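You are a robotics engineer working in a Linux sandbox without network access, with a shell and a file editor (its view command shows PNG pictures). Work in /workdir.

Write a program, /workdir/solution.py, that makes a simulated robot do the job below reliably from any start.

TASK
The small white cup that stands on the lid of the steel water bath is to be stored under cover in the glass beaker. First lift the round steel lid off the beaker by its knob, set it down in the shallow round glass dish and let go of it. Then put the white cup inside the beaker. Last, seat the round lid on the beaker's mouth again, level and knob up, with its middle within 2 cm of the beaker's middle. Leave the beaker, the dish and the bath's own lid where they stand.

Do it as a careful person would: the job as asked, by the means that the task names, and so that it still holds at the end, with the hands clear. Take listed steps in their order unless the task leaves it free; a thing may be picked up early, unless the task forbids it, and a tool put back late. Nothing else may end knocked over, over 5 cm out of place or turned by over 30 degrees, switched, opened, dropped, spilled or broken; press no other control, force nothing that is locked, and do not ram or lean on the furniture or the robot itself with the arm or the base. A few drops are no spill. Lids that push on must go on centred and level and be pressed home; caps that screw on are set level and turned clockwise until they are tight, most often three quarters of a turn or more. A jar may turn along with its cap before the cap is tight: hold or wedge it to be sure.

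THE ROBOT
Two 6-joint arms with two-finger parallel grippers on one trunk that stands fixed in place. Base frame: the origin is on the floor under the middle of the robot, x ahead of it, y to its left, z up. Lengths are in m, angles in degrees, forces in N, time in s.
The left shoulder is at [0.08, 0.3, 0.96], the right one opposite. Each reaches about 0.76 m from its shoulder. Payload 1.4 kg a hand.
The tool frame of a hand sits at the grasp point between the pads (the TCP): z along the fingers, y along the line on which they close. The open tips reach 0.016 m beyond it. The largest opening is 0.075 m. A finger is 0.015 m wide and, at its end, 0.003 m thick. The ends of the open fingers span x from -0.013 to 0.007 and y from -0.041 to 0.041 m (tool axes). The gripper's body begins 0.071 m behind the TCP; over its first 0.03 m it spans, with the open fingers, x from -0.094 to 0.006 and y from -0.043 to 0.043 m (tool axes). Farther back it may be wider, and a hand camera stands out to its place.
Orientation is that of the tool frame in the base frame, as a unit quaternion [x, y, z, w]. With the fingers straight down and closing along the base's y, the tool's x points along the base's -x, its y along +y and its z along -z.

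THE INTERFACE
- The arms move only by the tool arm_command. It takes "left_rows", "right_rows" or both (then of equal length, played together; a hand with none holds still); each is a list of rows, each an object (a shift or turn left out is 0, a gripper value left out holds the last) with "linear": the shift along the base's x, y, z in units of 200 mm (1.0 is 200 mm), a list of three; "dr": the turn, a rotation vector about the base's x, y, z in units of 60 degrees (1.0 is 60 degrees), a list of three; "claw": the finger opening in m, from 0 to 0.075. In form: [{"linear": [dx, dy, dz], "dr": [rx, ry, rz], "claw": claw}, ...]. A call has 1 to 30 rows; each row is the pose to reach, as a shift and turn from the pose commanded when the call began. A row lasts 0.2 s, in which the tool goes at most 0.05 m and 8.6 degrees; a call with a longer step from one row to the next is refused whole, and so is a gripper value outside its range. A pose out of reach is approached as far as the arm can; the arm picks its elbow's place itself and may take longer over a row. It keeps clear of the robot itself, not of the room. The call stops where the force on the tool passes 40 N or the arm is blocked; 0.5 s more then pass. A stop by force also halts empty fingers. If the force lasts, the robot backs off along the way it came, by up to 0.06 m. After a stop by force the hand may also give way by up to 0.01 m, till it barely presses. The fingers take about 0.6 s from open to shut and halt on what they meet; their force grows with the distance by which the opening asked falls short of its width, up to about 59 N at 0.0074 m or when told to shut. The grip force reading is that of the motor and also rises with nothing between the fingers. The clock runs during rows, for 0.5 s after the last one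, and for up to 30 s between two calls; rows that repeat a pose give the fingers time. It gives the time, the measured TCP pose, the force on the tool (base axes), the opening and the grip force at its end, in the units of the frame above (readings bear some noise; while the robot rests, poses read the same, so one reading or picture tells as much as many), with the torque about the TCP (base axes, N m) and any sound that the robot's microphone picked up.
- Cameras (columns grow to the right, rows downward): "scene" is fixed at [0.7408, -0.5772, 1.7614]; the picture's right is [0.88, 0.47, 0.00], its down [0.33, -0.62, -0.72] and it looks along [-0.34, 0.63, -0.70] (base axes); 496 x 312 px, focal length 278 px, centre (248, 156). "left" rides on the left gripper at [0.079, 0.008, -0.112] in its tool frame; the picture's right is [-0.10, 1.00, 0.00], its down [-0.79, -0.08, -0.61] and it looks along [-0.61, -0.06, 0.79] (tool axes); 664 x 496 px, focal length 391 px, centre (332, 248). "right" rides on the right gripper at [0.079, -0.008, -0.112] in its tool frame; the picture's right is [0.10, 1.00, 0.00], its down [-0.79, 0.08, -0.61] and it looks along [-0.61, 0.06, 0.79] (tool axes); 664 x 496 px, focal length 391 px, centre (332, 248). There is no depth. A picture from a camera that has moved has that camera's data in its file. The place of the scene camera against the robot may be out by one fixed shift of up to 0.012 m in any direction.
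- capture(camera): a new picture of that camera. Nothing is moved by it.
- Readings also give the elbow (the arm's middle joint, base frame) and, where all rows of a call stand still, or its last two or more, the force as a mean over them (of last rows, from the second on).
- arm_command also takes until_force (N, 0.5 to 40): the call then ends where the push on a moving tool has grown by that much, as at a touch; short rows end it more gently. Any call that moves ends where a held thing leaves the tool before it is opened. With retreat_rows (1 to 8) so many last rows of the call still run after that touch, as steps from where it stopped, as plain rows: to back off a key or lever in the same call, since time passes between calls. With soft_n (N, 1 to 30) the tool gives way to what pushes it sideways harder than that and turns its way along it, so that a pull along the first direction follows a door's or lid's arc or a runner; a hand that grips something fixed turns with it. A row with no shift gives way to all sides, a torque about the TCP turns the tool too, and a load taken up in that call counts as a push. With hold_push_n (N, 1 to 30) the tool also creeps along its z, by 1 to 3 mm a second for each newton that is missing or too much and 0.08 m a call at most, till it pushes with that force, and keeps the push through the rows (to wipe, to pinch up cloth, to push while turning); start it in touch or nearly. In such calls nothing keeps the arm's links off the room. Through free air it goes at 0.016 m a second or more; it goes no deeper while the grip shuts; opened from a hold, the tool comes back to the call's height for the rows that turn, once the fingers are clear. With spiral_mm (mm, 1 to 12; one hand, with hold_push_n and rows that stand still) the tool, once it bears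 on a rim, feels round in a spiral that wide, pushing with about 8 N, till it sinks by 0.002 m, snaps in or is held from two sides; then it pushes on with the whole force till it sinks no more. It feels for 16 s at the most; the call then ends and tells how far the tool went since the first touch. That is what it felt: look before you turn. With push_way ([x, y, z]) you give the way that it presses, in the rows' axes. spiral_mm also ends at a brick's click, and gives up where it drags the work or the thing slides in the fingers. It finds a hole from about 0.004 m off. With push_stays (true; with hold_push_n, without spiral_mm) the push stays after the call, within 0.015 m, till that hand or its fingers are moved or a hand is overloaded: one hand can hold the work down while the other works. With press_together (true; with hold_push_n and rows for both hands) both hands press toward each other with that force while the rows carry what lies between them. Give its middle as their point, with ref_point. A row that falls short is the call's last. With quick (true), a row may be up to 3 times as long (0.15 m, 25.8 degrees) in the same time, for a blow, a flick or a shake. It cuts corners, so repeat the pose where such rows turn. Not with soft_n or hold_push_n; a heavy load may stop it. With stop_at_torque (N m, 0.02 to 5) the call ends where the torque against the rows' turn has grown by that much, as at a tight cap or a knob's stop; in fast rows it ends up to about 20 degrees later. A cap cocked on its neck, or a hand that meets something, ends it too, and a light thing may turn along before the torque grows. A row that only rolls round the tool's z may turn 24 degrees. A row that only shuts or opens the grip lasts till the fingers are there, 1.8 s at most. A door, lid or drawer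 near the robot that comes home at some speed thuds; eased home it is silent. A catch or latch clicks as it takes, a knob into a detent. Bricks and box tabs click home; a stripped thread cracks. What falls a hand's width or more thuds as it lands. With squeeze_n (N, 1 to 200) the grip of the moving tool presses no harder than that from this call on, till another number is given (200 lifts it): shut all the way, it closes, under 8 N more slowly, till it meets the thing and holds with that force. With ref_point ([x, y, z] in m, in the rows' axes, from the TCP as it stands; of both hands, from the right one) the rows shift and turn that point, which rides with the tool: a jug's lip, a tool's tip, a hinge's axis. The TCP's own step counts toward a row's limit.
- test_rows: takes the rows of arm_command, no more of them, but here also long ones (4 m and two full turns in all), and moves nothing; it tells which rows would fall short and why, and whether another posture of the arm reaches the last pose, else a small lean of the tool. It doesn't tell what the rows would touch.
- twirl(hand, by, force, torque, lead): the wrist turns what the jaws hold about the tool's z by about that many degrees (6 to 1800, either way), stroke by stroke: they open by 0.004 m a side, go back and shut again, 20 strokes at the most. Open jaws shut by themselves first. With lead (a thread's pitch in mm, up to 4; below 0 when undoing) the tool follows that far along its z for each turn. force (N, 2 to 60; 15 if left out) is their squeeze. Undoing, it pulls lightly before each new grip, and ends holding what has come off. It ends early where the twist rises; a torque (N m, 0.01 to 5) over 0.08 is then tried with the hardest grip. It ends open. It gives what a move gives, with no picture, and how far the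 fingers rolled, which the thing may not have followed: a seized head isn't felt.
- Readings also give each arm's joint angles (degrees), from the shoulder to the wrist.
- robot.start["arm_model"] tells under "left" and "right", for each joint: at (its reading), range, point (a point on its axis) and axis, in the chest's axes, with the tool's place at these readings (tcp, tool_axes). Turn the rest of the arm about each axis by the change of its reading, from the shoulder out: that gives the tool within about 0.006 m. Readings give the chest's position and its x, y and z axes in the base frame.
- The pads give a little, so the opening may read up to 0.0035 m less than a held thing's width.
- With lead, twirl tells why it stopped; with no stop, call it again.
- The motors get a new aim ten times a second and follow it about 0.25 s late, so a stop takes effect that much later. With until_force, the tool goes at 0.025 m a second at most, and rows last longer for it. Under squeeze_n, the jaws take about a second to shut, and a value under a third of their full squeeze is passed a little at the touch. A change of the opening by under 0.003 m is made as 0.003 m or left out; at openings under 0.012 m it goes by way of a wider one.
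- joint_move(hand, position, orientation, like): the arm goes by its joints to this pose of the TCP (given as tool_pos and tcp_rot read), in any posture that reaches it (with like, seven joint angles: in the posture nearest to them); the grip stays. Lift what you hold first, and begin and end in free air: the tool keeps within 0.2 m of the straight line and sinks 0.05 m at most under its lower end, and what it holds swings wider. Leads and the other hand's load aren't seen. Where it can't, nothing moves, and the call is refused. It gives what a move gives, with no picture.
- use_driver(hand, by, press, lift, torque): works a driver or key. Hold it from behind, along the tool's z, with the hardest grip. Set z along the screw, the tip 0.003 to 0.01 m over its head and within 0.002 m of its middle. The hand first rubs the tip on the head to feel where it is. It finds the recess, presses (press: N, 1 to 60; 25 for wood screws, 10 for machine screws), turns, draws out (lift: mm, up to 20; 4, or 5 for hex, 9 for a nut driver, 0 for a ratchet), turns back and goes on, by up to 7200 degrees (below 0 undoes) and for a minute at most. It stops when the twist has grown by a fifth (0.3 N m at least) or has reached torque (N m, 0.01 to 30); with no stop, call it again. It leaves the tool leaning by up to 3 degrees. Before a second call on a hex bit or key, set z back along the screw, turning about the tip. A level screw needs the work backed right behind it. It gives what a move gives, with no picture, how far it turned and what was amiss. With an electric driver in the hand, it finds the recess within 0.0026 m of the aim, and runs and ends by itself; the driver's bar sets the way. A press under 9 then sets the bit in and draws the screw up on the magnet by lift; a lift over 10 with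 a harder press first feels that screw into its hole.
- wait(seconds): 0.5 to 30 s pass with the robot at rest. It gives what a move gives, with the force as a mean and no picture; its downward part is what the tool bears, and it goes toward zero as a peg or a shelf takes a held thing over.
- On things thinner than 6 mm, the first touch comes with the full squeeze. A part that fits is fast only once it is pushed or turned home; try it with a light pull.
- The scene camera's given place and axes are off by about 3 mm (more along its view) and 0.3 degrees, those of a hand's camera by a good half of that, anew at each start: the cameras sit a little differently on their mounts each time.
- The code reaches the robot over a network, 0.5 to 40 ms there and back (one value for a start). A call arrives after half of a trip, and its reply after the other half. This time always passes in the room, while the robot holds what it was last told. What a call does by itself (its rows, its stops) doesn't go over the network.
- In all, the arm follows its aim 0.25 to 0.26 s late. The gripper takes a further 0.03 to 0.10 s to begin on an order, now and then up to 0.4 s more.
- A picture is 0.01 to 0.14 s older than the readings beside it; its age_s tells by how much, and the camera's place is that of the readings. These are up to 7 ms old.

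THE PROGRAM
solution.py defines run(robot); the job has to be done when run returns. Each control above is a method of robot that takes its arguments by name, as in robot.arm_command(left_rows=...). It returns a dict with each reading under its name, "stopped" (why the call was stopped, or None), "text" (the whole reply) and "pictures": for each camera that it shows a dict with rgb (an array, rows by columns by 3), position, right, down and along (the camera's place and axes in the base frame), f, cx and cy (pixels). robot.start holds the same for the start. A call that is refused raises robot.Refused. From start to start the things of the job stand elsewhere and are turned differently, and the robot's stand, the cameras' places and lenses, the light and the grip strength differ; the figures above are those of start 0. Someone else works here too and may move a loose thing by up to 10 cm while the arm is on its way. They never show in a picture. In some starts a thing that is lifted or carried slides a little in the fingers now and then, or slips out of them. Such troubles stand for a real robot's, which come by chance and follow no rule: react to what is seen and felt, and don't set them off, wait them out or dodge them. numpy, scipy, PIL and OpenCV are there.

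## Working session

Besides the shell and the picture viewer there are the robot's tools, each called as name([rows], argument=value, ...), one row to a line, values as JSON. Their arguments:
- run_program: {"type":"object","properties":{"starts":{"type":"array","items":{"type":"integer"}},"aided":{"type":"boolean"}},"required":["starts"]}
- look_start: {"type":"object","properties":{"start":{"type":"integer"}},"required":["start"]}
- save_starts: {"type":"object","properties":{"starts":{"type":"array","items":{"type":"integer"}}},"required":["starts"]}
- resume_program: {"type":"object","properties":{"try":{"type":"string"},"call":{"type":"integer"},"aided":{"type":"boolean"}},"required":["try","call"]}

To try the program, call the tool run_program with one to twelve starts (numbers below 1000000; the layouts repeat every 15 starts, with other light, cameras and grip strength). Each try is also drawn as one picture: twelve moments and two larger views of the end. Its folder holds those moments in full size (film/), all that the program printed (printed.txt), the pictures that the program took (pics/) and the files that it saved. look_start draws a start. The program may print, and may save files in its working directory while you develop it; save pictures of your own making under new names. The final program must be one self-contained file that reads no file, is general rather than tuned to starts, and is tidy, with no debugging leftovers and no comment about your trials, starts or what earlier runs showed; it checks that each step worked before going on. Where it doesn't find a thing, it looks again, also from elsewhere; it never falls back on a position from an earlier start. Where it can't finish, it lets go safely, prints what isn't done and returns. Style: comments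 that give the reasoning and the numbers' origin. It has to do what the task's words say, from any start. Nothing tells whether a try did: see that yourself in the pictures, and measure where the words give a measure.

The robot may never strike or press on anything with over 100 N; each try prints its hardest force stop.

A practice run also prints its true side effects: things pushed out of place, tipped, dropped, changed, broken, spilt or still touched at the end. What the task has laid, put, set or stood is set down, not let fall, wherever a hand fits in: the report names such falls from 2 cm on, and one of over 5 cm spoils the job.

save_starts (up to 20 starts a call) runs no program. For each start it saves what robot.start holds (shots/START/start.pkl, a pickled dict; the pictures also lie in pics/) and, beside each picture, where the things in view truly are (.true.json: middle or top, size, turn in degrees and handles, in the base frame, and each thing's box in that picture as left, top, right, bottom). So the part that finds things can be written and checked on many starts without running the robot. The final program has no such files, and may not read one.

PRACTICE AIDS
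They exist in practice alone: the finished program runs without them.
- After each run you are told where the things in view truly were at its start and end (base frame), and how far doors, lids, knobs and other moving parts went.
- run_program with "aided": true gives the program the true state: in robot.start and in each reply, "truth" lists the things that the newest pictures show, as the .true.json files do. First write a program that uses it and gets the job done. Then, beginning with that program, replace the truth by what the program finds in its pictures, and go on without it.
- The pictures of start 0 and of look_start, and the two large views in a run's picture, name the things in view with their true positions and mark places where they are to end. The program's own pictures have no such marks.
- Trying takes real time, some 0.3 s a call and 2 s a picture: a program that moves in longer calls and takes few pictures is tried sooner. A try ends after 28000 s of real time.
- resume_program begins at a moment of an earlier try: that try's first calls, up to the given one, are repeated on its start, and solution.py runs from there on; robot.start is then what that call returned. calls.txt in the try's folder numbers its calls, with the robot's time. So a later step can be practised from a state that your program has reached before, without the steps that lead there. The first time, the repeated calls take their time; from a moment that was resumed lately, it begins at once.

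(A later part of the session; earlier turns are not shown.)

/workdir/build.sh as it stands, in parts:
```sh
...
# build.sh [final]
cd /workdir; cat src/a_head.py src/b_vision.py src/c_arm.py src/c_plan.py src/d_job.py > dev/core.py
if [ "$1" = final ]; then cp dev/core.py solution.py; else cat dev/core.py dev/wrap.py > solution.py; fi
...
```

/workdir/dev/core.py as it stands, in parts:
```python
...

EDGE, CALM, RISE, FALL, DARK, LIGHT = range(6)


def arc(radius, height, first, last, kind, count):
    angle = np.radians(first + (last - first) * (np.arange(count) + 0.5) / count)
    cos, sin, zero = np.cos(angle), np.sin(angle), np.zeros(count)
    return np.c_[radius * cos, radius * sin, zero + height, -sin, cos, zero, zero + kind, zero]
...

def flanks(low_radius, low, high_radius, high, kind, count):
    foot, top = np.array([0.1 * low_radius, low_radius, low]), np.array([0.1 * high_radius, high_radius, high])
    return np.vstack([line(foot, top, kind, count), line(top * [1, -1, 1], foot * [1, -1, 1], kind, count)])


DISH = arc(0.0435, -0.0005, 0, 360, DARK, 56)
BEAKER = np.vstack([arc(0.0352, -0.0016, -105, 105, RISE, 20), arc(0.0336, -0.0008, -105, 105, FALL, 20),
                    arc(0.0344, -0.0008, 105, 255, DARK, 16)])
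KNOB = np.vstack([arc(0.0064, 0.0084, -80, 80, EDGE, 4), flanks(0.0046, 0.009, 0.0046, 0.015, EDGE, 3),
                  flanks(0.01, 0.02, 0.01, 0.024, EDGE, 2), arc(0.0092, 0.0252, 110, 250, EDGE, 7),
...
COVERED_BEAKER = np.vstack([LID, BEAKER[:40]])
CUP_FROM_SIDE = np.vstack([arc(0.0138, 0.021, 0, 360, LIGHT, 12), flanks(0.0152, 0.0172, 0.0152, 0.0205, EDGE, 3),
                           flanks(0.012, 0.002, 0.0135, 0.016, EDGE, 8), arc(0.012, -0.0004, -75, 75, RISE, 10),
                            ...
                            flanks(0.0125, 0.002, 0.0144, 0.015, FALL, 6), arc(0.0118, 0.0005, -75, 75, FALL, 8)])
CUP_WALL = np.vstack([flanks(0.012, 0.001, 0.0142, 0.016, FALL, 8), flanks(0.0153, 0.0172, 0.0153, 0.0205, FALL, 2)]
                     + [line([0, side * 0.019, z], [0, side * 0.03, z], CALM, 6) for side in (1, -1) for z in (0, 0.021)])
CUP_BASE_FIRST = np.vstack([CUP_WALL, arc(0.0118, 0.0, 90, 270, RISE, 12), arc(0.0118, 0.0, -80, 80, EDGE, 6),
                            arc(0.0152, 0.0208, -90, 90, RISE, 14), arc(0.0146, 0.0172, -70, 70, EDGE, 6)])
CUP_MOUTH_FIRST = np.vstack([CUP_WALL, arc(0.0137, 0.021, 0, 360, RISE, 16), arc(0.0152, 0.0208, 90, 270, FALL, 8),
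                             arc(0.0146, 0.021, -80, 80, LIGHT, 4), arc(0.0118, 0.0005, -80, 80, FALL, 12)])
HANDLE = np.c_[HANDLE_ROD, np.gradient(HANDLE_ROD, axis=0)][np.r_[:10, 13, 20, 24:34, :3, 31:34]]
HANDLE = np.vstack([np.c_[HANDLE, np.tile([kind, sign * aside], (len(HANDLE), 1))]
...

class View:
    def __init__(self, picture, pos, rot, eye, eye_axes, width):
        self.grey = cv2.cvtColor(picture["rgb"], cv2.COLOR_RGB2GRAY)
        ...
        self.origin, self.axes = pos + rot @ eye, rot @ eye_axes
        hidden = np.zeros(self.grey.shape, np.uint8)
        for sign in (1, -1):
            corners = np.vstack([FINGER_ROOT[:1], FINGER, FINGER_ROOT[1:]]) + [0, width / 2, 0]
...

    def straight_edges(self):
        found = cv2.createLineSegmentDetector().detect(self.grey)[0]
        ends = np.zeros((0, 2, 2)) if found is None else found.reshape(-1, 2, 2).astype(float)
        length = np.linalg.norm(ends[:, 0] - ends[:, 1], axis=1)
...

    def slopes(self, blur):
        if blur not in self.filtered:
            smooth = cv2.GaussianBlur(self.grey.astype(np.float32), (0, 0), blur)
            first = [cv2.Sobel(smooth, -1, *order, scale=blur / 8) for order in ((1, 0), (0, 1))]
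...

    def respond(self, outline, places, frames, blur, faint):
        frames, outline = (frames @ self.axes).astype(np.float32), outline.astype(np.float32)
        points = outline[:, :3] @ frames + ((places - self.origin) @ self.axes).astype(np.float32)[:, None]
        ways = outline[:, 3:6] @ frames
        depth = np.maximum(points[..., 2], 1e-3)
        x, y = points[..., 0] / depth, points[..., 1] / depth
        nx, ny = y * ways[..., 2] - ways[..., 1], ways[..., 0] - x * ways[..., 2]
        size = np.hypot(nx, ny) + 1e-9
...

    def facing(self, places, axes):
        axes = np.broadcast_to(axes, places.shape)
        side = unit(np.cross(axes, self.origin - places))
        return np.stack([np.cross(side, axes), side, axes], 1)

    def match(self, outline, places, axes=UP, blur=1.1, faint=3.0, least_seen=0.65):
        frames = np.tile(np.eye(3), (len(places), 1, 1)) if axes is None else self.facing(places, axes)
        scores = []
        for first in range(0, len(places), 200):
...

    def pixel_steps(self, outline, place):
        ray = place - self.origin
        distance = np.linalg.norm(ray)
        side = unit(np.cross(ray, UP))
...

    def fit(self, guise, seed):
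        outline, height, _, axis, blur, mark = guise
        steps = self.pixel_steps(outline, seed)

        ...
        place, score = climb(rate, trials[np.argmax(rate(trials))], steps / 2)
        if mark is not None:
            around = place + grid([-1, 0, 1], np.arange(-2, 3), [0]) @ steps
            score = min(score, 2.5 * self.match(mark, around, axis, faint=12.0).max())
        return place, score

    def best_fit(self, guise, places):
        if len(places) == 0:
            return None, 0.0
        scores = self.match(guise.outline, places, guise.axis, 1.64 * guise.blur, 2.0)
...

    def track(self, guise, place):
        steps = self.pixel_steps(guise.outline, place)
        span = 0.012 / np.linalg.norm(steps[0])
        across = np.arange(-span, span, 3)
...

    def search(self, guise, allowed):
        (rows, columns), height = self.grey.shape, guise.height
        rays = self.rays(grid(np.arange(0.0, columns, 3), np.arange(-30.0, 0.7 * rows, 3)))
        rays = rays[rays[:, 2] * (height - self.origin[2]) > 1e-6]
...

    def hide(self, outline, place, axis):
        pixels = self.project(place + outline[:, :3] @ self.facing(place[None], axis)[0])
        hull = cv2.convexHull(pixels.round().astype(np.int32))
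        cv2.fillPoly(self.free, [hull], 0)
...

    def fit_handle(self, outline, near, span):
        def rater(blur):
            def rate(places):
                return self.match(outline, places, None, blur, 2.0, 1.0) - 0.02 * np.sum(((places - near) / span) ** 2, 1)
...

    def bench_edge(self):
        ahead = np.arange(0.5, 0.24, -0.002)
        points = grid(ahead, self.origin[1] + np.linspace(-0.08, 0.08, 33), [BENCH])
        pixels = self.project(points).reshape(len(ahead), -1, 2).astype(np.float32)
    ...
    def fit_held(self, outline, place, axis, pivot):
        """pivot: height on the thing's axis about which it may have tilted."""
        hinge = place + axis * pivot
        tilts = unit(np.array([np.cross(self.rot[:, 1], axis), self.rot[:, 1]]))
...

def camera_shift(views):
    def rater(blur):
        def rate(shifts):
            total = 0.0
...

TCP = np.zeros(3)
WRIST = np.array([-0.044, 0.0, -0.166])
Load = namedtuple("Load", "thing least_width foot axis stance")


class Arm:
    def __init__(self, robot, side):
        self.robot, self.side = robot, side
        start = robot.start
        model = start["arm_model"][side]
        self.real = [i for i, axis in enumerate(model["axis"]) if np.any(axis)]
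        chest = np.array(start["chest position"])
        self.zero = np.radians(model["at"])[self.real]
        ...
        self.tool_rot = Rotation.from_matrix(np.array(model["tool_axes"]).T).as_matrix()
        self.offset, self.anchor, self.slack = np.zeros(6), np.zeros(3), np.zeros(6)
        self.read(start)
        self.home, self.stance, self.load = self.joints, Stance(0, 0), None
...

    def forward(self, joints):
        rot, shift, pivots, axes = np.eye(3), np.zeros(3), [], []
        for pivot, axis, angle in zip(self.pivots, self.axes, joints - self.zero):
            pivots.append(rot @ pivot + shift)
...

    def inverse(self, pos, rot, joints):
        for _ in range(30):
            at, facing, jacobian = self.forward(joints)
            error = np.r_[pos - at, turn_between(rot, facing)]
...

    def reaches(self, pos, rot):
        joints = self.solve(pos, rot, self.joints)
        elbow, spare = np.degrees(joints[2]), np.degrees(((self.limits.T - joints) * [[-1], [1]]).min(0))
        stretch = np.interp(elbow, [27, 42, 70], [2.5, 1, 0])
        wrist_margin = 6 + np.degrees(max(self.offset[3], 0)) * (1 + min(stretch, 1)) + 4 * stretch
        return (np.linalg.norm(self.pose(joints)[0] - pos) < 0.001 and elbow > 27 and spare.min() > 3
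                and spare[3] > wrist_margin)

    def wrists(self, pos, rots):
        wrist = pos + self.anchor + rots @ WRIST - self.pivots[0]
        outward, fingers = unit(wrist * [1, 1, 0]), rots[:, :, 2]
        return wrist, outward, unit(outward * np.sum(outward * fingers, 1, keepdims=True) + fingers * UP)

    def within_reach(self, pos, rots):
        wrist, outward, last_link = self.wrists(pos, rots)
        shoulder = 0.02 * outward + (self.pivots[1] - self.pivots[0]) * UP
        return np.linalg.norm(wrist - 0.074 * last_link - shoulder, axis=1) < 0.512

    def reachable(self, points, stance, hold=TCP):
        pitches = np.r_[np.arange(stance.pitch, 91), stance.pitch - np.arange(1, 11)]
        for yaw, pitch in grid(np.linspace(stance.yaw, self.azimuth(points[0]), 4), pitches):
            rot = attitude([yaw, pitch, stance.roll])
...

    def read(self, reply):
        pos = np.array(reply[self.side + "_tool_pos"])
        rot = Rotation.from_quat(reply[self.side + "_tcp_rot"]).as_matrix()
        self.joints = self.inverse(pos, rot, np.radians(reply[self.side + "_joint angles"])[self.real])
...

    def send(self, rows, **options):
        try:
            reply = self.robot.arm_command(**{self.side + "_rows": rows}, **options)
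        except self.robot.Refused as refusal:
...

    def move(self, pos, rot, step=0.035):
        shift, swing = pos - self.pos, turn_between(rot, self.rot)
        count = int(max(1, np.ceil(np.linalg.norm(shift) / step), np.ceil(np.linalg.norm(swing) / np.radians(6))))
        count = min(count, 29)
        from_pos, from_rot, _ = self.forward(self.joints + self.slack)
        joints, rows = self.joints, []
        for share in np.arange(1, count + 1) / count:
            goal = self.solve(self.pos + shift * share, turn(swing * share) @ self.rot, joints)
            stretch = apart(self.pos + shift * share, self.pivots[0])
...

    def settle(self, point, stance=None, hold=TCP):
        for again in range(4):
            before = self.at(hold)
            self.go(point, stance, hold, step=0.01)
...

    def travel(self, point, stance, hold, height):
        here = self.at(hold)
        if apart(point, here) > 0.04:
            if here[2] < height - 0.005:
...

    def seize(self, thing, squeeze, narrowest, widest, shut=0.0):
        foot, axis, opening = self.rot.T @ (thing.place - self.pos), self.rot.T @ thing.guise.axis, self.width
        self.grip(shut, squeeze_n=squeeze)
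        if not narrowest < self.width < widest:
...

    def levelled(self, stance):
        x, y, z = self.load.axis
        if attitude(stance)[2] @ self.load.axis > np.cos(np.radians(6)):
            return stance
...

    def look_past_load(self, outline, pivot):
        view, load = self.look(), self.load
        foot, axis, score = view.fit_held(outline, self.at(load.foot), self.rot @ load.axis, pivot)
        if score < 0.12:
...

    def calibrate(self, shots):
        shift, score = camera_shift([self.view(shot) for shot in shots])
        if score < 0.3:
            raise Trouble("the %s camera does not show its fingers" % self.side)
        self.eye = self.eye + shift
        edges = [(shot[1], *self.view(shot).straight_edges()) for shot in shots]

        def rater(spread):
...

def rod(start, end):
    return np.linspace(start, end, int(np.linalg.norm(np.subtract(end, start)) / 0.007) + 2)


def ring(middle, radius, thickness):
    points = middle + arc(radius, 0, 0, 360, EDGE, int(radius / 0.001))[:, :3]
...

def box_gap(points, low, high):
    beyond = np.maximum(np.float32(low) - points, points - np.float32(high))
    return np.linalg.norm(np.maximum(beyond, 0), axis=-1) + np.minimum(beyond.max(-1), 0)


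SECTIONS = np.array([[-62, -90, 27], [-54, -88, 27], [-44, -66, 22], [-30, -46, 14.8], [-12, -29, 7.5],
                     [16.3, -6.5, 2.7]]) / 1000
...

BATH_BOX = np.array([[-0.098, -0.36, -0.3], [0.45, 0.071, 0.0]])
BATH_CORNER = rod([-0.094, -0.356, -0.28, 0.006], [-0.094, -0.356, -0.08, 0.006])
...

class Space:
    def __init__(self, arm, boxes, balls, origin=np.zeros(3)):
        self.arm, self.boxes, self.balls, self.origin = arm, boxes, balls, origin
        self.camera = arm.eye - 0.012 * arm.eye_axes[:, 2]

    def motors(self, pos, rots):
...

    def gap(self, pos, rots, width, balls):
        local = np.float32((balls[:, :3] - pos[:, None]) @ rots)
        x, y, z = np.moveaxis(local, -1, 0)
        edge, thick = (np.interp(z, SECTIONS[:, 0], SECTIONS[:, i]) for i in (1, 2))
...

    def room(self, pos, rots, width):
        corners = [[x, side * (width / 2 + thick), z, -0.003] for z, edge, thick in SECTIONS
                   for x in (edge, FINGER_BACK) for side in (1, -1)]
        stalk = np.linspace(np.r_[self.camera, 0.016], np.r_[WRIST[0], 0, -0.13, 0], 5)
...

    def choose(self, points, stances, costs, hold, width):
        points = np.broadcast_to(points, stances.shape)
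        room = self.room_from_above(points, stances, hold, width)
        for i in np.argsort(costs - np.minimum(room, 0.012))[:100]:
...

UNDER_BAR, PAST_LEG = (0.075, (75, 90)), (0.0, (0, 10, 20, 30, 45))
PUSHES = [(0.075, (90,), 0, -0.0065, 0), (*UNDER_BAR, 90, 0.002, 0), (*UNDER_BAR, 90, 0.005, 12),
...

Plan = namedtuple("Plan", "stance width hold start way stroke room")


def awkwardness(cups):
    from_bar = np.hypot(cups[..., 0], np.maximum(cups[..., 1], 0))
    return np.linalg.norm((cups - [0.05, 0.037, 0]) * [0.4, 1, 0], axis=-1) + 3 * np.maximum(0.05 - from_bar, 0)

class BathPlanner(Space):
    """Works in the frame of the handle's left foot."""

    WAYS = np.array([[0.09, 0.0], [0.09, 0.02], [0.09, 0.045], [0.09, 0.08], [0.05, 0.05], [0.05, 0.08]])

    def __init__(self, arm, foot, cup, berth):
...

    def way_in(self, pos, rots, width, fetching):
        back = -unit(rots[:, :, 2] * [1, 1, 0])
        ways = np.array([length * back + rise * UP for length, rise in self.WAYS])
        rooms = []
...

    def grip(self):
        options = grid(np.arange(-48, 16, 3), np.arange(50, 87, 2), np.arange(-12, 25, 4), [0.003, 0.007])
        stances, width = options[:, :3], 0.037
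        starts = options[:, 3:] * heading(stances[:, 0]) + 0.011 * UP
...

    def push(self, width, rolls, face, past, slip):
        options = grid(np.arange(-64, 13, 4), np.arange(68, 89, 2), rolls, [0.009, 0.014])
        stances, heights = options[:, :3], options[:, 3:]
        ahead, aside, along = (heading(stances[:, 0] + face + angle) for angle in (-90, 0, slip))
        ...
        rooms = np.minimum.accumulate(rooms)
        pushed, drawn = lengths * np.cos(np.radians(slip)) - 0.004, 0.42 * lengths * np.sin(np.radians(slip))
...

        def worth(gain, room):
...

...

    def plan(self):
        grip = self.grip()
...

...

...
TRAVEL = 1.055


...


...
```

```bash
cd /workdir && python - <<'EOF'
exec(open('dev/sub.py').read())
sub('b_vision.py','''        return self.best_fit(guise, places[allowed(places)])
''','''        places = places[apart(places, self.origin) < 0.55]
        return self.best_fit(guise, places[allowed(places)])
''')
sub('c_arm.py','''        lost, self.load = self.load.thing, None
        lost.place = None
        raise Trouble("the %s has slipped out of the fingers" % lost.name)
''','''        load, self.load = self.load, None
        load.thing.lose(self.at(load.foot))
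        raise Trouble("the %s has slipped out of the fingers" % load.thing.name)
''')
sub('d_job.py','''        self.name, self.usual, self.fallen, self.guise, self.place = name, usual, fallen, usual[0], None
''','''        self.name, self.usual, self.fallen, self.guise = name, usual, list(fallen), usual[0]
        self.place = self.last = None
        self.dead_ends = []

    def lose(self, near):
        self.place, self.last = None, near

    def doubt(self, why):
        self.dead_ends.append(self.place)
        self.lose(self.place)
        raise Trouble(why % self.name)
''','''            self.place = None
            raise Trouble("the %s is not where it was" % self.name)
''','''            self.doubt("the %s is not where it was")
''','''        best = 0.0
        for guises, same_views in zip((self.usual, self.fallen), tee(views)):
            for view in same_views:
                for guise in guises:
                    place, score = view.search(guise, allowed)
                    if score - guise.least > best:
                        best, self.guise, self.place = score - guise.least, guise, place
                if best > 0.1:
                    return
''','''        def anywhere(places):
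            return allowed(places) & np.all([apart(places, end) > 0.02 for end in self.dead_ends], 0)

        def nearby(places):
            return anywhere(places) & (apart(places, self.last) < 0.15)

        guises, regions = (self.usual, [anywhere]) if self.last is None else (self.usual + self.fallen, [nearby, anywhere])
        best = 0.0
        for region, same_views in zip(regions, tee(views)):
            for view in same_views:
                for guise in guises:
                    place, score = view.search(guise, region)
                    if score - guise.least > best:
                        best, self.guise, self.place = score - guise.least, guise, place
                if best > 0.1:
                    break
            if best > 0:
                return
        self.dead_ends = []
''','''            raise Trouble("the hand does not fit in to the lid")
''','''            lid.doubt("the hand does not fit in to the %s")
''','''        thing.guise, thing.place = LOW_CUP if thing is self.cup else LOW_LID, spot if upright > 0.7 else None
''','''        thing.guise, thing.place = LOW_CUP if thing is self.cup else LOW_LID, spot
        if upright < 0.7:
            thing.lose(spot)
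''','''            raise Trouble("no hand fits in to the cup")
''','''            cup.doubt("no hand fits in to the %s")
''','''        cup.place = None
        raise Trouble("the cup clings to a finger")
''','''        cup.lose(beaker.place)
        raise Trouble("the cup clings to a finger")
''','''            self.cup.place = None
            self.park(self.left)
''','''            self.cup.lose(self.handle)
            self.park(self.left)
''')
EOF
./build.sh; cat dev/resume.py; python dev/lv.py 040_start107 150 215 | grep -v "LID 0.[01]\|COVERED 0.[01]" | cut -c1-130
```

```text
"""resume.py RUN CALL STATE: builds a solution.py that goes on from that call. STATE: python run on job J before the remaining steps"""
import sys,os; sys.path.insert(0,'/workdir/dev')
os.system('/workdir/build.sh')
from jobs import *
L=load(sys.argv[1]); J=job_of(L); n=int(sys.argv[2]); st=dict(L[0][1])
st={k:v for k,v in st.items() if k not in('text','truth')}
st['pictures']={s:{k:np.array(v).tolist() for k,v in st['pictures'][s].items() if k!='rgb'} for s in('left','right')}
h='''
_ST=%r
def _run(robot):
    class R0: start=_ST
    J=Job(R0)
    for a,eye,off,anchor in zip((J.left,J.right),%r,%r,%r):
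        a.robot=robot; a.eye,a.offset,a.anchor=map(np.array,(eye,off,anchor)); a.read(robot.start)
        y,p,r=Rotation.from_matrix(a.rot).as_euler('ZYZ',degrees=True); a.stance=Stance(y,180-p,r) if p<175 else Stance(0,0)
    J.edge=%r; J.handle=np.array(%r); J.beaker.place=np.array(%r); J.dish.place=np.array(%r)
    J.lid.place=at_height(J.dish.place,GLASS_FLOOR); J.lid.guise=LOW_LID
    %s
    for step in [(J.stow_cup,12),(J.cover,5)]:
        if not J.attempt(*step): print('NOT DONE'); break
    else: print('done')
    for step in (J.withdraw, J.let_go, J.stand_clear): J.attempt(step, 3)
'''%(st,*[[getattr(a,k).tolist() for a in (J.left,J.right)] for k in('eye','offset','anchor')],J.edge,J.handle.tolist(),J.beaker.place.tolist(),J.dish.place.tolist(),sys.argv[3])
open('/workdir/solution.py','a').write(h)
151s #113 right claw 0.0 -> 0.0198 22.9
154s #115 STOP stopped in row 4 (right hand): the held thing left the tool; the commanded pose is now the measured one
154s #115 ['heard: thud']
154s #115 TROUBLE the lid has slipped out of the fingers report_loss<send<move
158s #118 search LID 0.22 err [-109.3,179.7,88.2]
161s #120 search COVERED 0.29 err [-90.4,-0.2,88.8]
161s #120 search LID 0.46 err [-88.5,-0.3,87.2]
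161s #120 choose right [-5, 32, 0] take_lid
163s #121 right claw 0.05 -> 0.0497 0.1
165s #123 TROUBLE the lid is not where it was spot<approach<take_lid
169s #126 search LID 0.22 err [-107.6,180.5,88.4]
172s #128 search COVERED 0.26 err [-87.2,-1.1,86.8]
172s #128 search LID 0.39 err [-88.4,2.1,87.4]
174s #130 search LID 0.29 err [-103.4,3.9,87.6]
177s #132 search LID 0.25 err [-98.6,43.6,87.1]
187s #140 search LID 0.22 err [-132.2,-10.6,86.7]
187s #140 search LID 0.24 err [-18.2,203.2,-0.7]
187s #140 search LID 0.25 err [-20.1,209.6,8.9]
187s #140 search LID 0.21 err [-20.8,203.7,5.8]
187s #140 search LID 0.20 err [-20.4,201.4,5.6]
187s #140 search LID 0.20 err [-28.0,199.4,8.3]
187s #140 search LID 0.22 err [-13.5,201.8,5.0]
187s #140 search LID 0.23 err [-22.6,201.8,4.3]
187s #140 search LID 0.25 err [-24.1,203.6,7.0]
187s #140 search LID 0.25 err [-20.2,209.0,7.4]
187s #140 search LID 0.23 err [-28.5,206.1,5.4]
187s #140 search LID 0.31 err [1.1,-2.8,1.2]
187s #140 search LID 0.29 err [-4.7,-2.5,6.5]
187s #140 search LID 0.29 err [-6.1,-2.8,3.5]
187s #140 search LID 0.24 err [-6.3,5.2,7.2]
187s #140 search LID 0.23 err [-2.4,-7.1,3.9]
187s #140 search LID 0.29 err [5.5,-5.2,5.7]
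187s #140 search LID 0.31 err [-0.8,-1.8,7.7]
187s #140 search LID 0.29 err [6.4,-0.5,4.9]
187s #140 search LID 0.26 err [-5.1,4.0,8.1]
187s #140 search LID 0.29 err [-11.4,0.1,10.5]
187s #140 search LID 0.26 err [4.8,0.9,-3.9]
187s #140 search LID 0.26 err [0.7,4.4,10.3]
187s #140 search LID 0.25 err [-6.6,1.0,0.5]
187s #140 search LID 0.21 err [0.5,-0.0,5.4]
187s #140 search LID 0.22 err [5.3,2.0,3.5]
187s #140 search LID 0.26 err [-1.9,-0.4,9.5]
187s #140 search LID 0.29 err [5.0,2.5,4.5]
187s #140 search LID 0.27 err [-3.1,3.8,9.9]
187s #140 search LID 0.20 err [5.5,-1.2,6.8]
187s #140 search LID 0.25 err [-8.1,2.9,5.4]
187s #140 search LID 0.34 err [5.3,-0.2,-3.0]
187s #140 search LID 0.29 err [1.5,1.3,0.9]
187s #140 search LID 0.25 err [-3.2,2.6,1.2]
187s #140 search LID 0.25 err [-10.4,6.3,5.7]
187s #140 search LID 0.26 err [-9.4,5.8,3.7]
187s #140 search LID 0.26 err [-11.0,5.9,6.1]
187s #140 search LID 0.28 err [1.9,2.2,6.9]
187s #140 search LID 0.23 err [-9.1,14.9,6.2]
187s #140 search LID 0.24 err [-7.0,14.8,1.9]
187s #140 search LID 0.26 err [-3.7,4.4,1.0]
187s #140 search LID 0.20 err [-19.1,206.1,2.1]
187s #140 search LID 0.21 err [0.6,19.0,3.4]
187s #140 search LID 0.20 err [-10.2,21.0,6.1]
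187s #140 search LID 0.21 err [-32.5,189.6,6.8]
187s #140 search LID 0.20 err [-31.0,192.5,3.9]
187s #140 search LID 0.32 err [3.2,-2.4,-4.1]
187s #140 search LID 0.24 err [-26.7,-2.0,9.5]
187s #140 search LID 0.26 err [-18.2,-1.4,3.9]
187s #140 search LID 0.22 err [-21.4,-3.1,6.0]
187s #140 search LID 0.23 err [-4.3,-12.5,2.7]
187s #140 search LID 0.26 err [-16.7,-2.9,4.3]
187s #140 search LID 0.24 err [-13.2,-2.8,3.3]
187s #140 search LID 0.23 err [-18.4,-1.6,5.5]
187s #140 search LID 0.22 err [-24.4,-0.1,4.0]
187s #140 search LID 0.25 err [-11.7,-1.7,3.7]
187s #140 choose right [-4, 32, 0] take_lid
207s #141 right claw 0.05 -> 0.0497 0.1
211s #144 track LID 0.39 err [2.7,1.8,-0.1] chg [-2.6,2.0,2.9]
214s #147 track LID 0.35 err [2.5,2.0,-0.4] chg [-0.2,0.2,-0.3]
```

```bash
cd /workdir && python - <<'EOF'
exec(open('dev/sub.py').read())
sub('d_job.py','(job.uncover, 5,','(job.uncover, 8,','(job.cover, 5,','(job.cover, 8,')
EOF
python dev/resume.py 040_start97 109 "J.lid.lose(J.right.at(PAD_HOLD)); J.cup.place=J.beaker.place-(BEAKER_RIM-GLASS_FLOOR)*UP; J.cup.guise=LOW_CUP; J.withdraw()"
```

```text
(no output)
```

resume_program(try="040_start97", call=109, aided=true)

```text
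start 97: the program ran to its end; ended at 193 s after 28 calls; force stops 0; side effects: none; picture: runs/041_start97/film.png
truly, at the start (base frame, m): plug middle [0.513, -0.386, 1.008], turned 111.0 degrees; petri dish middle [0.467, -0.498, 0.907], turned -93.0 degrees; small white cup middle [0.619, 0.235, 1.198], turned -90.0 degrees; lab beaker middle [0.514, -0.388, 0.947], turned 111.0 degrees; air pump middle [0.483, 0.404, 0.949], turned -15.0 degrees; air pump knob middle [0.468, 0.403, 1.004], turned to 0.0 degrees (shut 0.0, open 270.0); outer rig lead middle [0.384, 0.597, 0.781]; inner rig lead middle [0.387, 0.622, 0.779]; beige pump hose middle [0.661, 0.537, 0.913]
truly, at the end (base frame, m): plug middle [0.516, -0.387, 1.008], turned 88.0 degrees; petri dish middle [0.467, -0.497, 0.907], turned -93.0 degrees; lab beaker middle [0.516, -0.388, 0.947], turned 111.0 degrees; air pump knob middle [0.468, 0.403, 1.004], turned to 0.0 degrees (shut 0.0, open 270.0); air pump middle [0.483, 0.404, 0.949], turned -15.0 degrees; rotameter valve middle [0.61, 0.303, 1.288], turned to 0.0 degrees (shut 0.0, open 270.0); steel bath lid middle [0.615, 0.06, 1.207], turned -90.0 degrees
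truly, parts that move: air pump knob turns from 0 (shut) to 270 (open) degrees: 0 at the start, 0 to 0 on the way, 0 at the end; rotameter valve turns from 0 (shut) to 270 (open) degrees: 0 at the start, 0 to 0 on the way, 0 at the end; upper boss wing screw turns from 0 (shut) to 180 (open) degrees: 0 at the start, 0 to 0 on the way, 0 at the end; lower boss wing screw turns from 0 (shut) to 180 (open) degrees: 0 at the start, 0 to 0 on the way, 0 at the end
done
```

```bash
cd /workdir && ./build.sh && cp -r src dev/src_v40 && cp dev/core.py dev/core_v40.py && cat > src/a_head.py <<'EOF'
"""Stores the white cup under cover in the glass beaker.

1. The hand cameras are calibrated and locate the bench, the beaker, the dish and the bath.
2. The right hand lifts the lid off the beaker by its knob and sets it down in the dish.
3. The left hand fetches the cup from the bath, which the right one cannot reach, and stands it on the bench.
4. The right hand pinches the cup's wall, a grip slim enough to go deep into the beaker, and lowers it in.
5. The right hand seats the lid on the beaker again.

Things are found by fitting their outlines to the hand cameras' pictures. Each is looked at again from close by
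before it is touched: a camera and its fingers share the arm's pose error, so that most of it drops out.
Whatever goes wrong raises Trouble; the hands then back off, and the step goes on from what is seen.

Lengths are in m, in the base frame unless said otherwise. The place of a thing is the middle of its underside;
that of the beaker and the dish is the middle of the rim.
"""

from collections import namedtuple
from itertools import chain, islice, tee

import cv2
import numpy as np
from scipy.spatial.distance import cdist
from scipy.spatial.transform import Rotation

UP = np.array([0.0, 0.0, 1.0])

# Measured sizes of the furniture and the things. Where they stand is always taken from the pictures.
BENCH = 0.900
BATH_TOP = 1.187
BEAKER_RIM = BENCH + 0.095
DISH_RIM = BENCH + 0.014
GLASS_FLOOR = BENCH + 0.003
BEAKER_BORE = 0.0315  # inner radius
CUP_HEIGHT, CUP_RADIUS = 0.021, 0.015  # the cup is widest at the collar round its mouth
KNOB_HEIGHT = 0.022  # of the knob's widest part over the lid's underside

# The handle of the bath's lid is a bow of 8 mm rod, 40 mm high and 148 mm wide, parallel to the bench's edge.
# This is its centre line as seen from its left foot, the point by which the whole bath is located.
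HANDLE_RADIUS = 0.004
HANDLE_ROD = np.array([[0, 0, z] for z in (4, 9, 14, 19, 24, 28)] + [[0, -1, 32.5], [0, -3.5, 36.5], [0, -7.5, 39]]
                      + [[0, -y, 40] for y in range(12, 74, 8)]) / 1000
HANDLE_ROD = np.vstack([HANDLE_ROD, HANDLE_ROD[::-1] * [1, -1, 1] - [0, 0.148, 0]])

# Corners of a finger's outline as its camera sees it, in the tool frame with y counted outward from the pad,
# and the two corners nearest to the gripper's body. The tip agrees with the data sheet: 16 mm long, 3 mm thick.
FINGER = np.array([[6.9, 14.8, -30.0], [6.5, 7.5, -11.7], [6.2, 2.7, 16.3],
                   [5.4, 0.1, 16.3], [-7.6, 0.0, 14.6], [-33.7, 0.9, -18.0]]) / 1000
FINGER_ROOT = np.array([[7.0, 27.0, -54.0], [-56.0, 1.0, -46.0]]) / 1000

# A move brings a "hold", a point of the tool frame, to its goal.
TCP = np.zeros(3)
TIP_HOLD = np.array([0.006, 0.0, 0.0163])  # the corner of the fingertips that is lowest when the hand leans
PAD_HOLD = np.array([-0.001, 0.0, 0.0095])  # the middle of the pads' last 13 mm


class Trouble(Exception):
    """A step did not work out; it may be tried again."""


class Blocked(Trouble):
    """A hand has met something on its way."""


# ------------------------------------------------------------------------------------------------ geometry

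# How a hand is held, in degrees. All zero is fingers down and closing along y, with the camera toward the robot.
# Pitch raises the fingers forward, yaw swings them to the left, and roll turns the hand about them.
Stance = namedtuple("Stance", "yaw pitch roll", defaults=[0.0])


def attitude(stances):
    """The tool's rotation matrix for one stance or for many."""
    angles = np.multiply(stances, [1, -1, 1]) + [0, 180, 0]
    return Rotation.from_euler("ZYZ", angles, degrees=True).as_matrix()


def turn(vector):
    return cv2.Rodrigues(np.asarray(vector, float))[0]


def turn_between(new, old):
    return Rotation.from_matrix(new @ old.T).as_rotvec()


def heading(yaw):
    return np.stack([np.cos(np.radians(yaw)), np.sin(np.radians(yaw)), np.zeros(np.shape(yaw))], -1)


def unit(vectors):
    return vectors / np.linalg.norm(vectors, axis=-1, keepdims=True)


def at_height(point, height):
    return np.array([point[0], point[1], height])


def apart(a, b):
    """The distance as seen from above."""
    return np.linalg.norm((a - b)[..., :2], axis=-1)


def grid(*ranges):
    """All combinations of the ranges' values, one to a row."""
    return np.stack(np.meshgrid(*ranges, indexing="ij"), -1).reshape(-1, len(ranges))


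def climb(rate, start, steps):
    """Pattern search for the nearest maximum of rate, to an eighth of the steps. Gives its place and its value."""
    pattern = grid(*[[0.0, -1.0, 1.0]] * len(steps)) @ steps
    scale = 1.0
    for _ in range(60):
        trials = start + scale * pattern
        scores = rate(trials)
        best = np.argmax(scores)
        start = trials[best]
        if best == 0:
            scale /= 2
            if scale < 0.1:
                break
    return start, scores[best]
EOF
python - <<'EOF'
exec(open('dev/sub.py').read())
sub('b_vision.py','''

EDGE, CALM, RISE, FALL, DARK, LIGHT = range(6)
''','''

# -------------------------------------------------------------------------------------------------- vision

# Glass, bare steel and white plastic have no colour of their own to go by, so things are known by their outlines.
# An outline has one row for each of its points: the position (3), the way the contour runs there (3), the kind of
# contour, and a shift across it. For round things z is the axis and x points to the camera, so that one outline
# serves from all sides. The kinds: a step in brightness of either sense, no step at all, a step up or down toward
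# the outside of the thing, and a thin dark or light line.
EDGE, CALM, RISE, FALL, DARK, LIGHT = range(6)
''','''def arc(radius, height, first, last, kind, count):
''','''def arc(radius, height, first, last, kind, count):
    """Part of a circle round the axis, between two angles counted from the side that faces the camera."""
''','''def flanks(low_radius, low, high_radius, high, kind, count):
''','''def flanks(low_radius, low, high_radius, high, kind, count):
    """Both sides of a cone's silhouette. From a hand's length away they lie a tenth of the radius before the axis."""
''','''DISH = arc(0.0435, -0.0005, 0, 360, DARK, 56)
''','''def in_any_light(outline):
    """The same outline for a thing that may be lighter or darker than what is behind it."""
    outline = outline.copy()
    outline[np.isin(outline[:, 6], (RISE, FALL)), 6] = EDGE
    return outline


# All radii and heights are measured on the things. A glass rim shows as a dark line, the beaker's near rim as a
# dark band between two steps.
DISH = arc(0.0435, -0.0005, 0, 360, DARK, 56)
''','''KNOB = np.vstack([''','''
# The lid mirrors the room, so most of its contours may step either way: the knob's foot, stem and head, the brim's
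# upper and lower edge, and the shoulder of the dome.
KNOB = np.vstack([''','''CUP_FROM_SIDE = np.vstack([''','''
# The cup is a cone of 12 to 14.4 mm radius under a collar 4 mm high. On the bath it is seen nearly from the side;
# on the bench its shaded wall stands out against the white top. A fallen cup shows the camera its base or its
# mouth; the calm lines keep longer things with two parallel edges from passing for it.
CUP_FROM_SIDE = np.vstack([''','''CUP_WALL = np.vstack([flanks(0.012, 0.001, 0.0142, 0.016, FALL, 8), flanks(0.0153, 0.0172, 0.0153, 0.0205, FALL, 2)]
                     + [line([0, side * 0.019, z], [0, side * 0.03, z], CALM, 6) for side in (1, -1) for z in (0, 0.021)])
''','''CUP_WALL = np.vstack([flanks(0.012, 0.001, 0.0142, 0.016, FALL, 8), flanks(0.0153, 0.0172, 0.0153, 0.0205, FALL, 2)]
                     + [line([0, side * 0.019, z], [0, side * 0.03, z], CALM, 6)
                        for side in (1, -1) for z in (0, CUP_HEIGHT)])
''','''HANDLE = np.c_[HANDLE_ROD,''','''
# The handle: both sides of the rod with calm beyond them, and the lower ends of the legs. The legs count most, as
# the bar looks the same all along. To tell it from the other rods about the bath, BATH_LID adds the bath's front
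# and left edge and the bare sheet before the handle.
HANDLE = np.c_[HANDLE_ROD,''','''class View:
    def __init__''','''# One way in which a thing may stand: its outline, the height of its place, the least score that counts as a find,
# its axis, the blur in pixels that suits its contours, and a part of it that has to be seen as well.
Guise = namedtuple("Guise", "outline height least axis blur mark", defaults=[UP, 1.1, None])


class View:
    """A hand camera's picture with the place it was taken from.

    An outline's score runs from -1 to 1. A thing in plain sight gets 0.3 to 0.7, clutter up to about 0.25; the thin,
    shiny handle gets half as much.
    """

    def __init__''','''        hidden = np.zeros(self.grey.shape, np.uint8)
''','''        # The fingers and the gripper's body, with a border of 3 pixels, count neither for a match nor against it.
        hidden = np.zeros(self.grey.shape, np.uint8)
''','''    def straight_edges(self):
''','''    def straight_edges(self):
        """For each long straight edge: the normal of its plane of sight in the tool frame, and a weight."""
''','''    def slopes(self, blur):
''','''    def slopes(self, blur):
        """The first and second derivatives of the brightness, scaled so that a step gives the same at any blur."""
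''','''    def respond(self, outline, places, frames, blur, faint):
''','''    def respond(self, outline, places, frames, blur, faint):
        """How well each point of the outline agrees with the picture at each place, and whether it is in sight.

        Contrast across the contour counts for it and contrast along it against it. Dividing by their sum makes this
        independent of the light; contrast below faint (in grey levels) is taken for grain.
        """
''','''    def facing(self, places, axes):
''','''    def facing(self, places, axes):
        """Frames that turn a round thing's outline toward the camera."""
''','''    def match(self, outline, places, axes=UP, blur=1.1, faint=3.0, least_seen=0.65):
''','''    def match(self, outline, places, axes=UP, blur=1.1, faint=3.0, least_seen=0.65):
        """The score at each place. It falls off where less than the share least_seen of the outline is in sight."""
''','''    def pixel_steps(self, outline, place):
''','''    def pixel_steps(self, outline, place):
        """Shifts that change the outline's picture by one pixel: sideways, upward, and in size."""
''','''    def fit(self, guise, seed):
''','''    def fit(self, guise, seed):
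        """The best place near the seed. Size gives the depth, helped by the height, which is known to about 4 mm."""
''','''        if mark is not None:
''','''        if mark is not None:
            # A bare beaker looks much like a covered one but for the knob's strong contrasts.
''','''    def best_fit(self, guise, places):
''','''    def best_fit(self, guise, places):
        """Rates the places on a blurred picture, refines the five best that lie apart, and gives the winner."""
''','''    def track(self, guise, place):
''','''    def track(self, guise, place):
        """Finds a thing within 12 mm, as much as two postures of the arm disagree about one place."""
''','''    def search(self, guise, allowed):
''','''    def search(self, guise, allowed):
        """Tries every third pixel above the gripper's body. Beyond 0.55 m things are too small to be told apart."""
''','''    def hide(self, outline, place, axis):
''','''    def hide(self, outline, place, axis):
        """Leaves out what a held thing covers."""
''','''    def fit_handle(self, outline, near, span):
''','''    def fit_handle(self, outline, near, span):
        """Finds the handle's left foot within span of near, then leaves the rod out, as it may cross the cup."""
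''','''    def bench_edge(self):
''','''    def bench_edge(self):
        """Going toward the robot over the white top, the x at which most of a 16 cm strip turns 15 % darker."""
''','''        """pivot: height on the thing's axis about which it may have tilted."""
''','''        """The place, axis and score of a thing that may have slid by some 6 mm or tilted by some 0.15 rad.

        The pivot is the height on its axis at which it is held or rests.
        """
''','''def camera_shift(views):
''','''def camera_shift(views):
    """How far the camera sits from its given place on the hand, by where it shows its own dark fingers."""
''')
sub('d_job.py','''Guise = namedtuple("Guise", "outline height least axis blur mark", defaults=[UP, 1.1, None])
''','','''PAD_HOLD = np.array([-0.001, 0.0, 0.0095])
''','','''def in_any_light(outline):
    outline = outline.copy()
    outline[np.isin(outline[:, 6], (RISE, FALL)), 6] = EDGE
    return outline


''','')
sub('c_arm.py','''
TCP = np.zeros(3)
WRIST = np.array([-0.044, 0.0, -0.166])
Load = namedtuple("Load", "thing least_width foot axis stance")


class Arm:
''','''

# ---------------------------------------------------------------------------------------------------- arms

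WRIST = np.array([-0.044, 0.0, -0.166])  # where the last two joints' axes cross, in the tool frame (arm model)

# What a hand holds: the thing, the opening below which it is gone, its place and axis in the tool frame, and the
# stance in which it was picked up.
Load = namedtuple("Load", "thing least_width foot axis stance")


class Arm:
    """One arm with its camera. pos and rot are the tool's pose, corrected by what calibrate has found."""

''','''        self.real = [i for i, axis in enumerate(model["axis"]) if np.any(axis)]
''','''        self.real = [i for i, axis in enumerate(model["axis"]) if np.any(axis)]  # six of the seven readings
''','''        self.offset, self.anchor, self.slack = np.zeros(6), np.zeros(3), np.zeros(6)
''','''        self.offset = np.zeros(6)  # true joint angles less their readings
        self.anchor = np.zeros(3)  # the shift that these offsets alone would give the tool in its first posture
        self.slack = np.zeros(6)  # commanded joint angles less their readings
''','''    def forward(self, joints):
''','''    def forward(self, joints):
        """The tool's position, rotation and Jacobian by the arm model."""
''','''    def inverse(self, pos, rot, joints):
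''','''    def inverse(self, pos, rot, joints):
        """Damped Newton steps from the given joints. The arm is straight at an elbow angle of 15 degrees."""
''','''    def reaches(self, pos, rot):
''','''    def reaches(self, pos, rot):
        """Whether the pose can be held with room left for corrections.

        At 27 degrees the elbow is 3 mm short of full stretch. The wrist needs a margin for its offset and for the
        command's lead, and the straighter the arm, the more it bends for each millimetre.
        """
''','''    def wrists(self, pos, rots):
''','''    def wrists(self, pos, rots):
        """The wrist as seen from the shoulder, the way in which the arm's plane points, and the link before it."""
''','''    def within_reach(self, pos, rots):
''','''    def within_reach(self, pos, rots):
        """A quick form of reaches for many poses: upper arm and forearm span 0.512 m, the next link 0.074 m."""
''','''    def reachable(self, points, stance, hold=TCP):
''','''    def reachable(self, points, stance, hold=TCP):
        """The stance nearest to the wanted one in which all the points are reached."""
''','''    def read(self, reply):
''','''    def read(self, reply):
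        """The pose is read more finely than the joints, so these are worked back from it."""
''','''    def send(self, rows, **options):
''','''    def send(self, rows, **options):
        """Runs the rows and checks that they got through and that the load is still held."""
''','''            self.slack = np.zeros(6)
        if self.load''','''            self.slack = np.zeros(6)  # a stop sets the command back to the measured pose
        if self.load''','''    def move(self, pos, rot, step=0.035):
''','''    def move(self, pos, rot, step=0.035):
        """A straight move in rows of at most step and 6 degrees, well within the limits of 0.05 m and 8.6 degrees.

        Friction leaves each joint short of its command, so it is sent on by its measured play, in the sense in which
        it turns. The first joint is softer the farther the arm is stretched out. Half of what is still missing is
        added to the next move, which takes up the sag under a load without overshooting.
        """
''','''    def settle(self, point, stance=None, hold=TCP):
''','''    def settle(self, point, stance=None, hold=TCP):
        """Goes slowly and corrects to 1.5 mm. In free air a move misses by under 1 cm, and a repeat halves that."""
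''','''    def travel(self, point, stance, hold, height):
''','''    def travel(self, point, stance, hold, height):
        """Goes over the things on the bench at that height. On the bath's side it goes across near the robot."""
''','''    def seize(self, thing, squeeze, narrowest, widest, shut=0.0):
''','''    def seize(self, thing, squeeze, narrowest, widest, shut=0.0):
        """Grips the thing and checks by the opening that it is between the fingers."""
''','''    def levelled(self, stance):
''','''    def levelled(self, stance):
        """The stance, changed so that it makes up for a load that has tilted by over 6 degrees in the fingers."""
''','''    def look_past_load(self, outline, pivot):
''','''    def look_past_load(self, outline, pivot):
        """Checks that the load is there, notes how it sits in the fingers now, and gives the view without it."""
''','''    def calibrate(self, shots):
''','''    def calibrate(self, shots):
        """Finds the camera's true place on the hand, and the offsets of the three wrist joints.

        The hand's true attitude lies up to 6 degrees from its reading. Most long edges in the room run along one of
        the base's axes, so the offsets are those that put most edges' planes of sight on an axis.
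        """
''')
sub('c_plan.py','''


def rod(start, end):
''','''

# ------------------------------------------------------------------------------------------------ planning

# Obstacles are upright boxes, given by two corners, and balls, given as rows of x, y, z and radius.


def rod(start, end):
''','''def box_gap(points, low, high):
''','''def box_gap(points, low, high):
    """The distance from a box, below zero inside it."""
''','''SECTIONS = np.array(''','''# A finger is a wedge with a flat back on the camera's side. Each section gives z, the x of its sloping edge and its
# thickness. The wrist's motor sticks out of the arm beside it.
SECTIONS = np.array(''','''BATH_BOX = np.array(''','''# The bath and the rig that belongs to it, measured from the handle's left foot: the air pump on the bench, and the
# flow meter's valve and tube, which hang beside the lid.
BATH_BOX = np.array(''','''class Space:
''','''class Space:
    """Tells how much room a hand has among obstacles, for many poses at once."""

''','''        self.camera = arm.eye - 0.012 * arm.eye_axes[:, 2]
''','''        self.camera = arm.eye - 0.012 * arm.eye_axes[:, 2]  # the middle of its housing, a ball of 16 mm radius
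''','''    def gap(self, pos, rots, width, balls):
''','''    def gap(self, pos, rots, width, balls):
        """The balls' least distance from the fingers, the body, the two slides, the wrist, the camera and the motor."""
''','''    def room(self, pos, rots, width):
''','''    def room(self, pos, rots, width):
        """The least distance from any obstacle. Against the boxes, the hand's corners stand in for it."""
''','''    def choose(self, points, stances, costs, hold, width):
''','''    def choose(self, points, stances, costs, hold, width):
        """The cheapest stance that comes down with over 3 mm of room, or None. Room up to 12 mm offsets the cost."""
''','''UNDER_BAR, PAST_LEG =''','''# The bath's top is so high and far that the fingers reach it only pointing forward, and the camera then hangs
# below them. So a cup close to the handle cannot be gripped; it is first pushed clear with one fingertip. Either the
# open hand is rolled over, so that its lower finger goes under the bar, or the shut fingers go past the left leg.
# A manner of pushing: the opening, the rolls to try, the side on which the cup is (90 is left, 0 ahead), how far the
# tip goes past the cup's middle, and the angle by which the stroke leans back toward the hand.
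UNDER_BAR, PAST_LEG =''','''Plan = namedtuple("Plan", "stance width hold start way stroke room")
''','''# The hold comes in along way to start, which counts from the cup. It then grips, or pushes by stroke if there is one.
Plan = namedtuple("Plan", "stance width hold start way stroke room")
PORCH = np.array([-0.07, 0.0, 0.0])  # from the outer end of a way in to where the hand is clear of the bath
''','''def awkwardness(cups):
''','''def awkwardness(cups):
    """How far cups are from the free part of the lid, between the handle and the left edge and 5 cm from the bar."""
''','''    """Works in the frame of the handle's left foot."""

    WAYS = np.array([[0.09, 0.0], [0.09, 0.02], [0.09, 0.045], [0.09, 0.08], [0.05, 0.05], [0.05, 0.08]])
''','''    """Plans the left hand's next move at the cup, counting from the handle's left foot."""

    # Straight ways in, as length and descent: from level ones under the bar to steep ones over it.
    WAYS = np.array([[0.09, 0.0], [0.09, 0.02], [0.09, 0.045], [0.09, 0.08], [0.05, 0.05], [0.05, 0.08]])
''','''    def way_in(self, pos, rots, width, fetching):
''','''    def way_in(self, pos, rots, width, fetching):
        """The roomiest way to each pose. A fetched cup has to rise on the way back and pass the handle as well."""
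''','''    def grip(self):
''','''    def grip(self):
        """The roomiest grip round the cup: 3.5 mm of play a side, the tips at half its height and past its middle."""
''','''    def push(self, width, rolls, face, past, slip):
''','''    def push(self, width, rolls, face, past, slip):
        """The best push in this manner and its worth. It acts low on the wall, or the cup would tip, not slide."""
''','''        pushed, drawn = lengths''','''        # The first 4 mm close the gap to the cup, and as the cup rolls on the finger it follows under half of a draw.
        pushed, drawn = lengths''','''        def worth(gain, room):
''','''        def worth(gain, room):
            # A gain under 6 mm is lost in the errors. The first millimetres of room are worth the most.
''','''    def plan(self):
''','''    def plan(self):
        """A grip if it has 4.5 mm of room, twice the error of a close look; else whichever is roomier."""
''')
EOF
./build.sh final; awk 'length>120{print FILENAME": "FNR": "length}' solution.py
```

```text
solution.py: 158: 122
solution.py: 305: 122
solution.py: 851: 123
solution.py: 1083: 123Traceback (most recent call last):
  File "<stdin>", line 2, in <module>
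  File "<string>", line 5, in sub
AssertionError: (0, '\n\nEDGE, CALM, RISE, FALL, DARK, LIGHT = range(6)\n')
```

```bash
cd /workdir && cat dev/sub.py; for f in src/b_vision.py src/c_arm.py src/c_plan.py src/d_job.py; do head -4 $f | cat -A | cut -c1-60; done; ls -t /tmp/bash_jobs.$UID | head -3; ls /tmp/bash_jobs.$UID/$(ls -t /tmp/bash_jobs.$UID | sed -n 2p)
```

```text
def sub(p,*pairs):
    p='/workdir/src/'+p if '/' not in p else p
    s=open(p).read()
    for a,b in zip(pairs[::2],pairs[1::2]):
        assert s.count(a)==1,(s.count(a),a)
        s=s.replace(a,b)
    open(p,'w').write(s)
$
EDGE, CALM, RISE, FALL, DARK, LIGHT = range(6)$
$
$
$
TCP = np.zeros(3)$
WRIST = np.array([-0.044, 0.0, -0.166])$
Load = namedtuple("Load", "thing least_width foot axis stanc
$
$
def rod(start, end):$
    return np.linspace(start, end, int(np.linalg.norm(np.sub
$
$
Guise = namedtuple("Guise", "outline height least axis blur 
COVERED = Guise(COVERED_BEAKER, BEAKER_RIM, 0.24, mark=KNOB)
3efffbaf0519
3efffbaf0519
```

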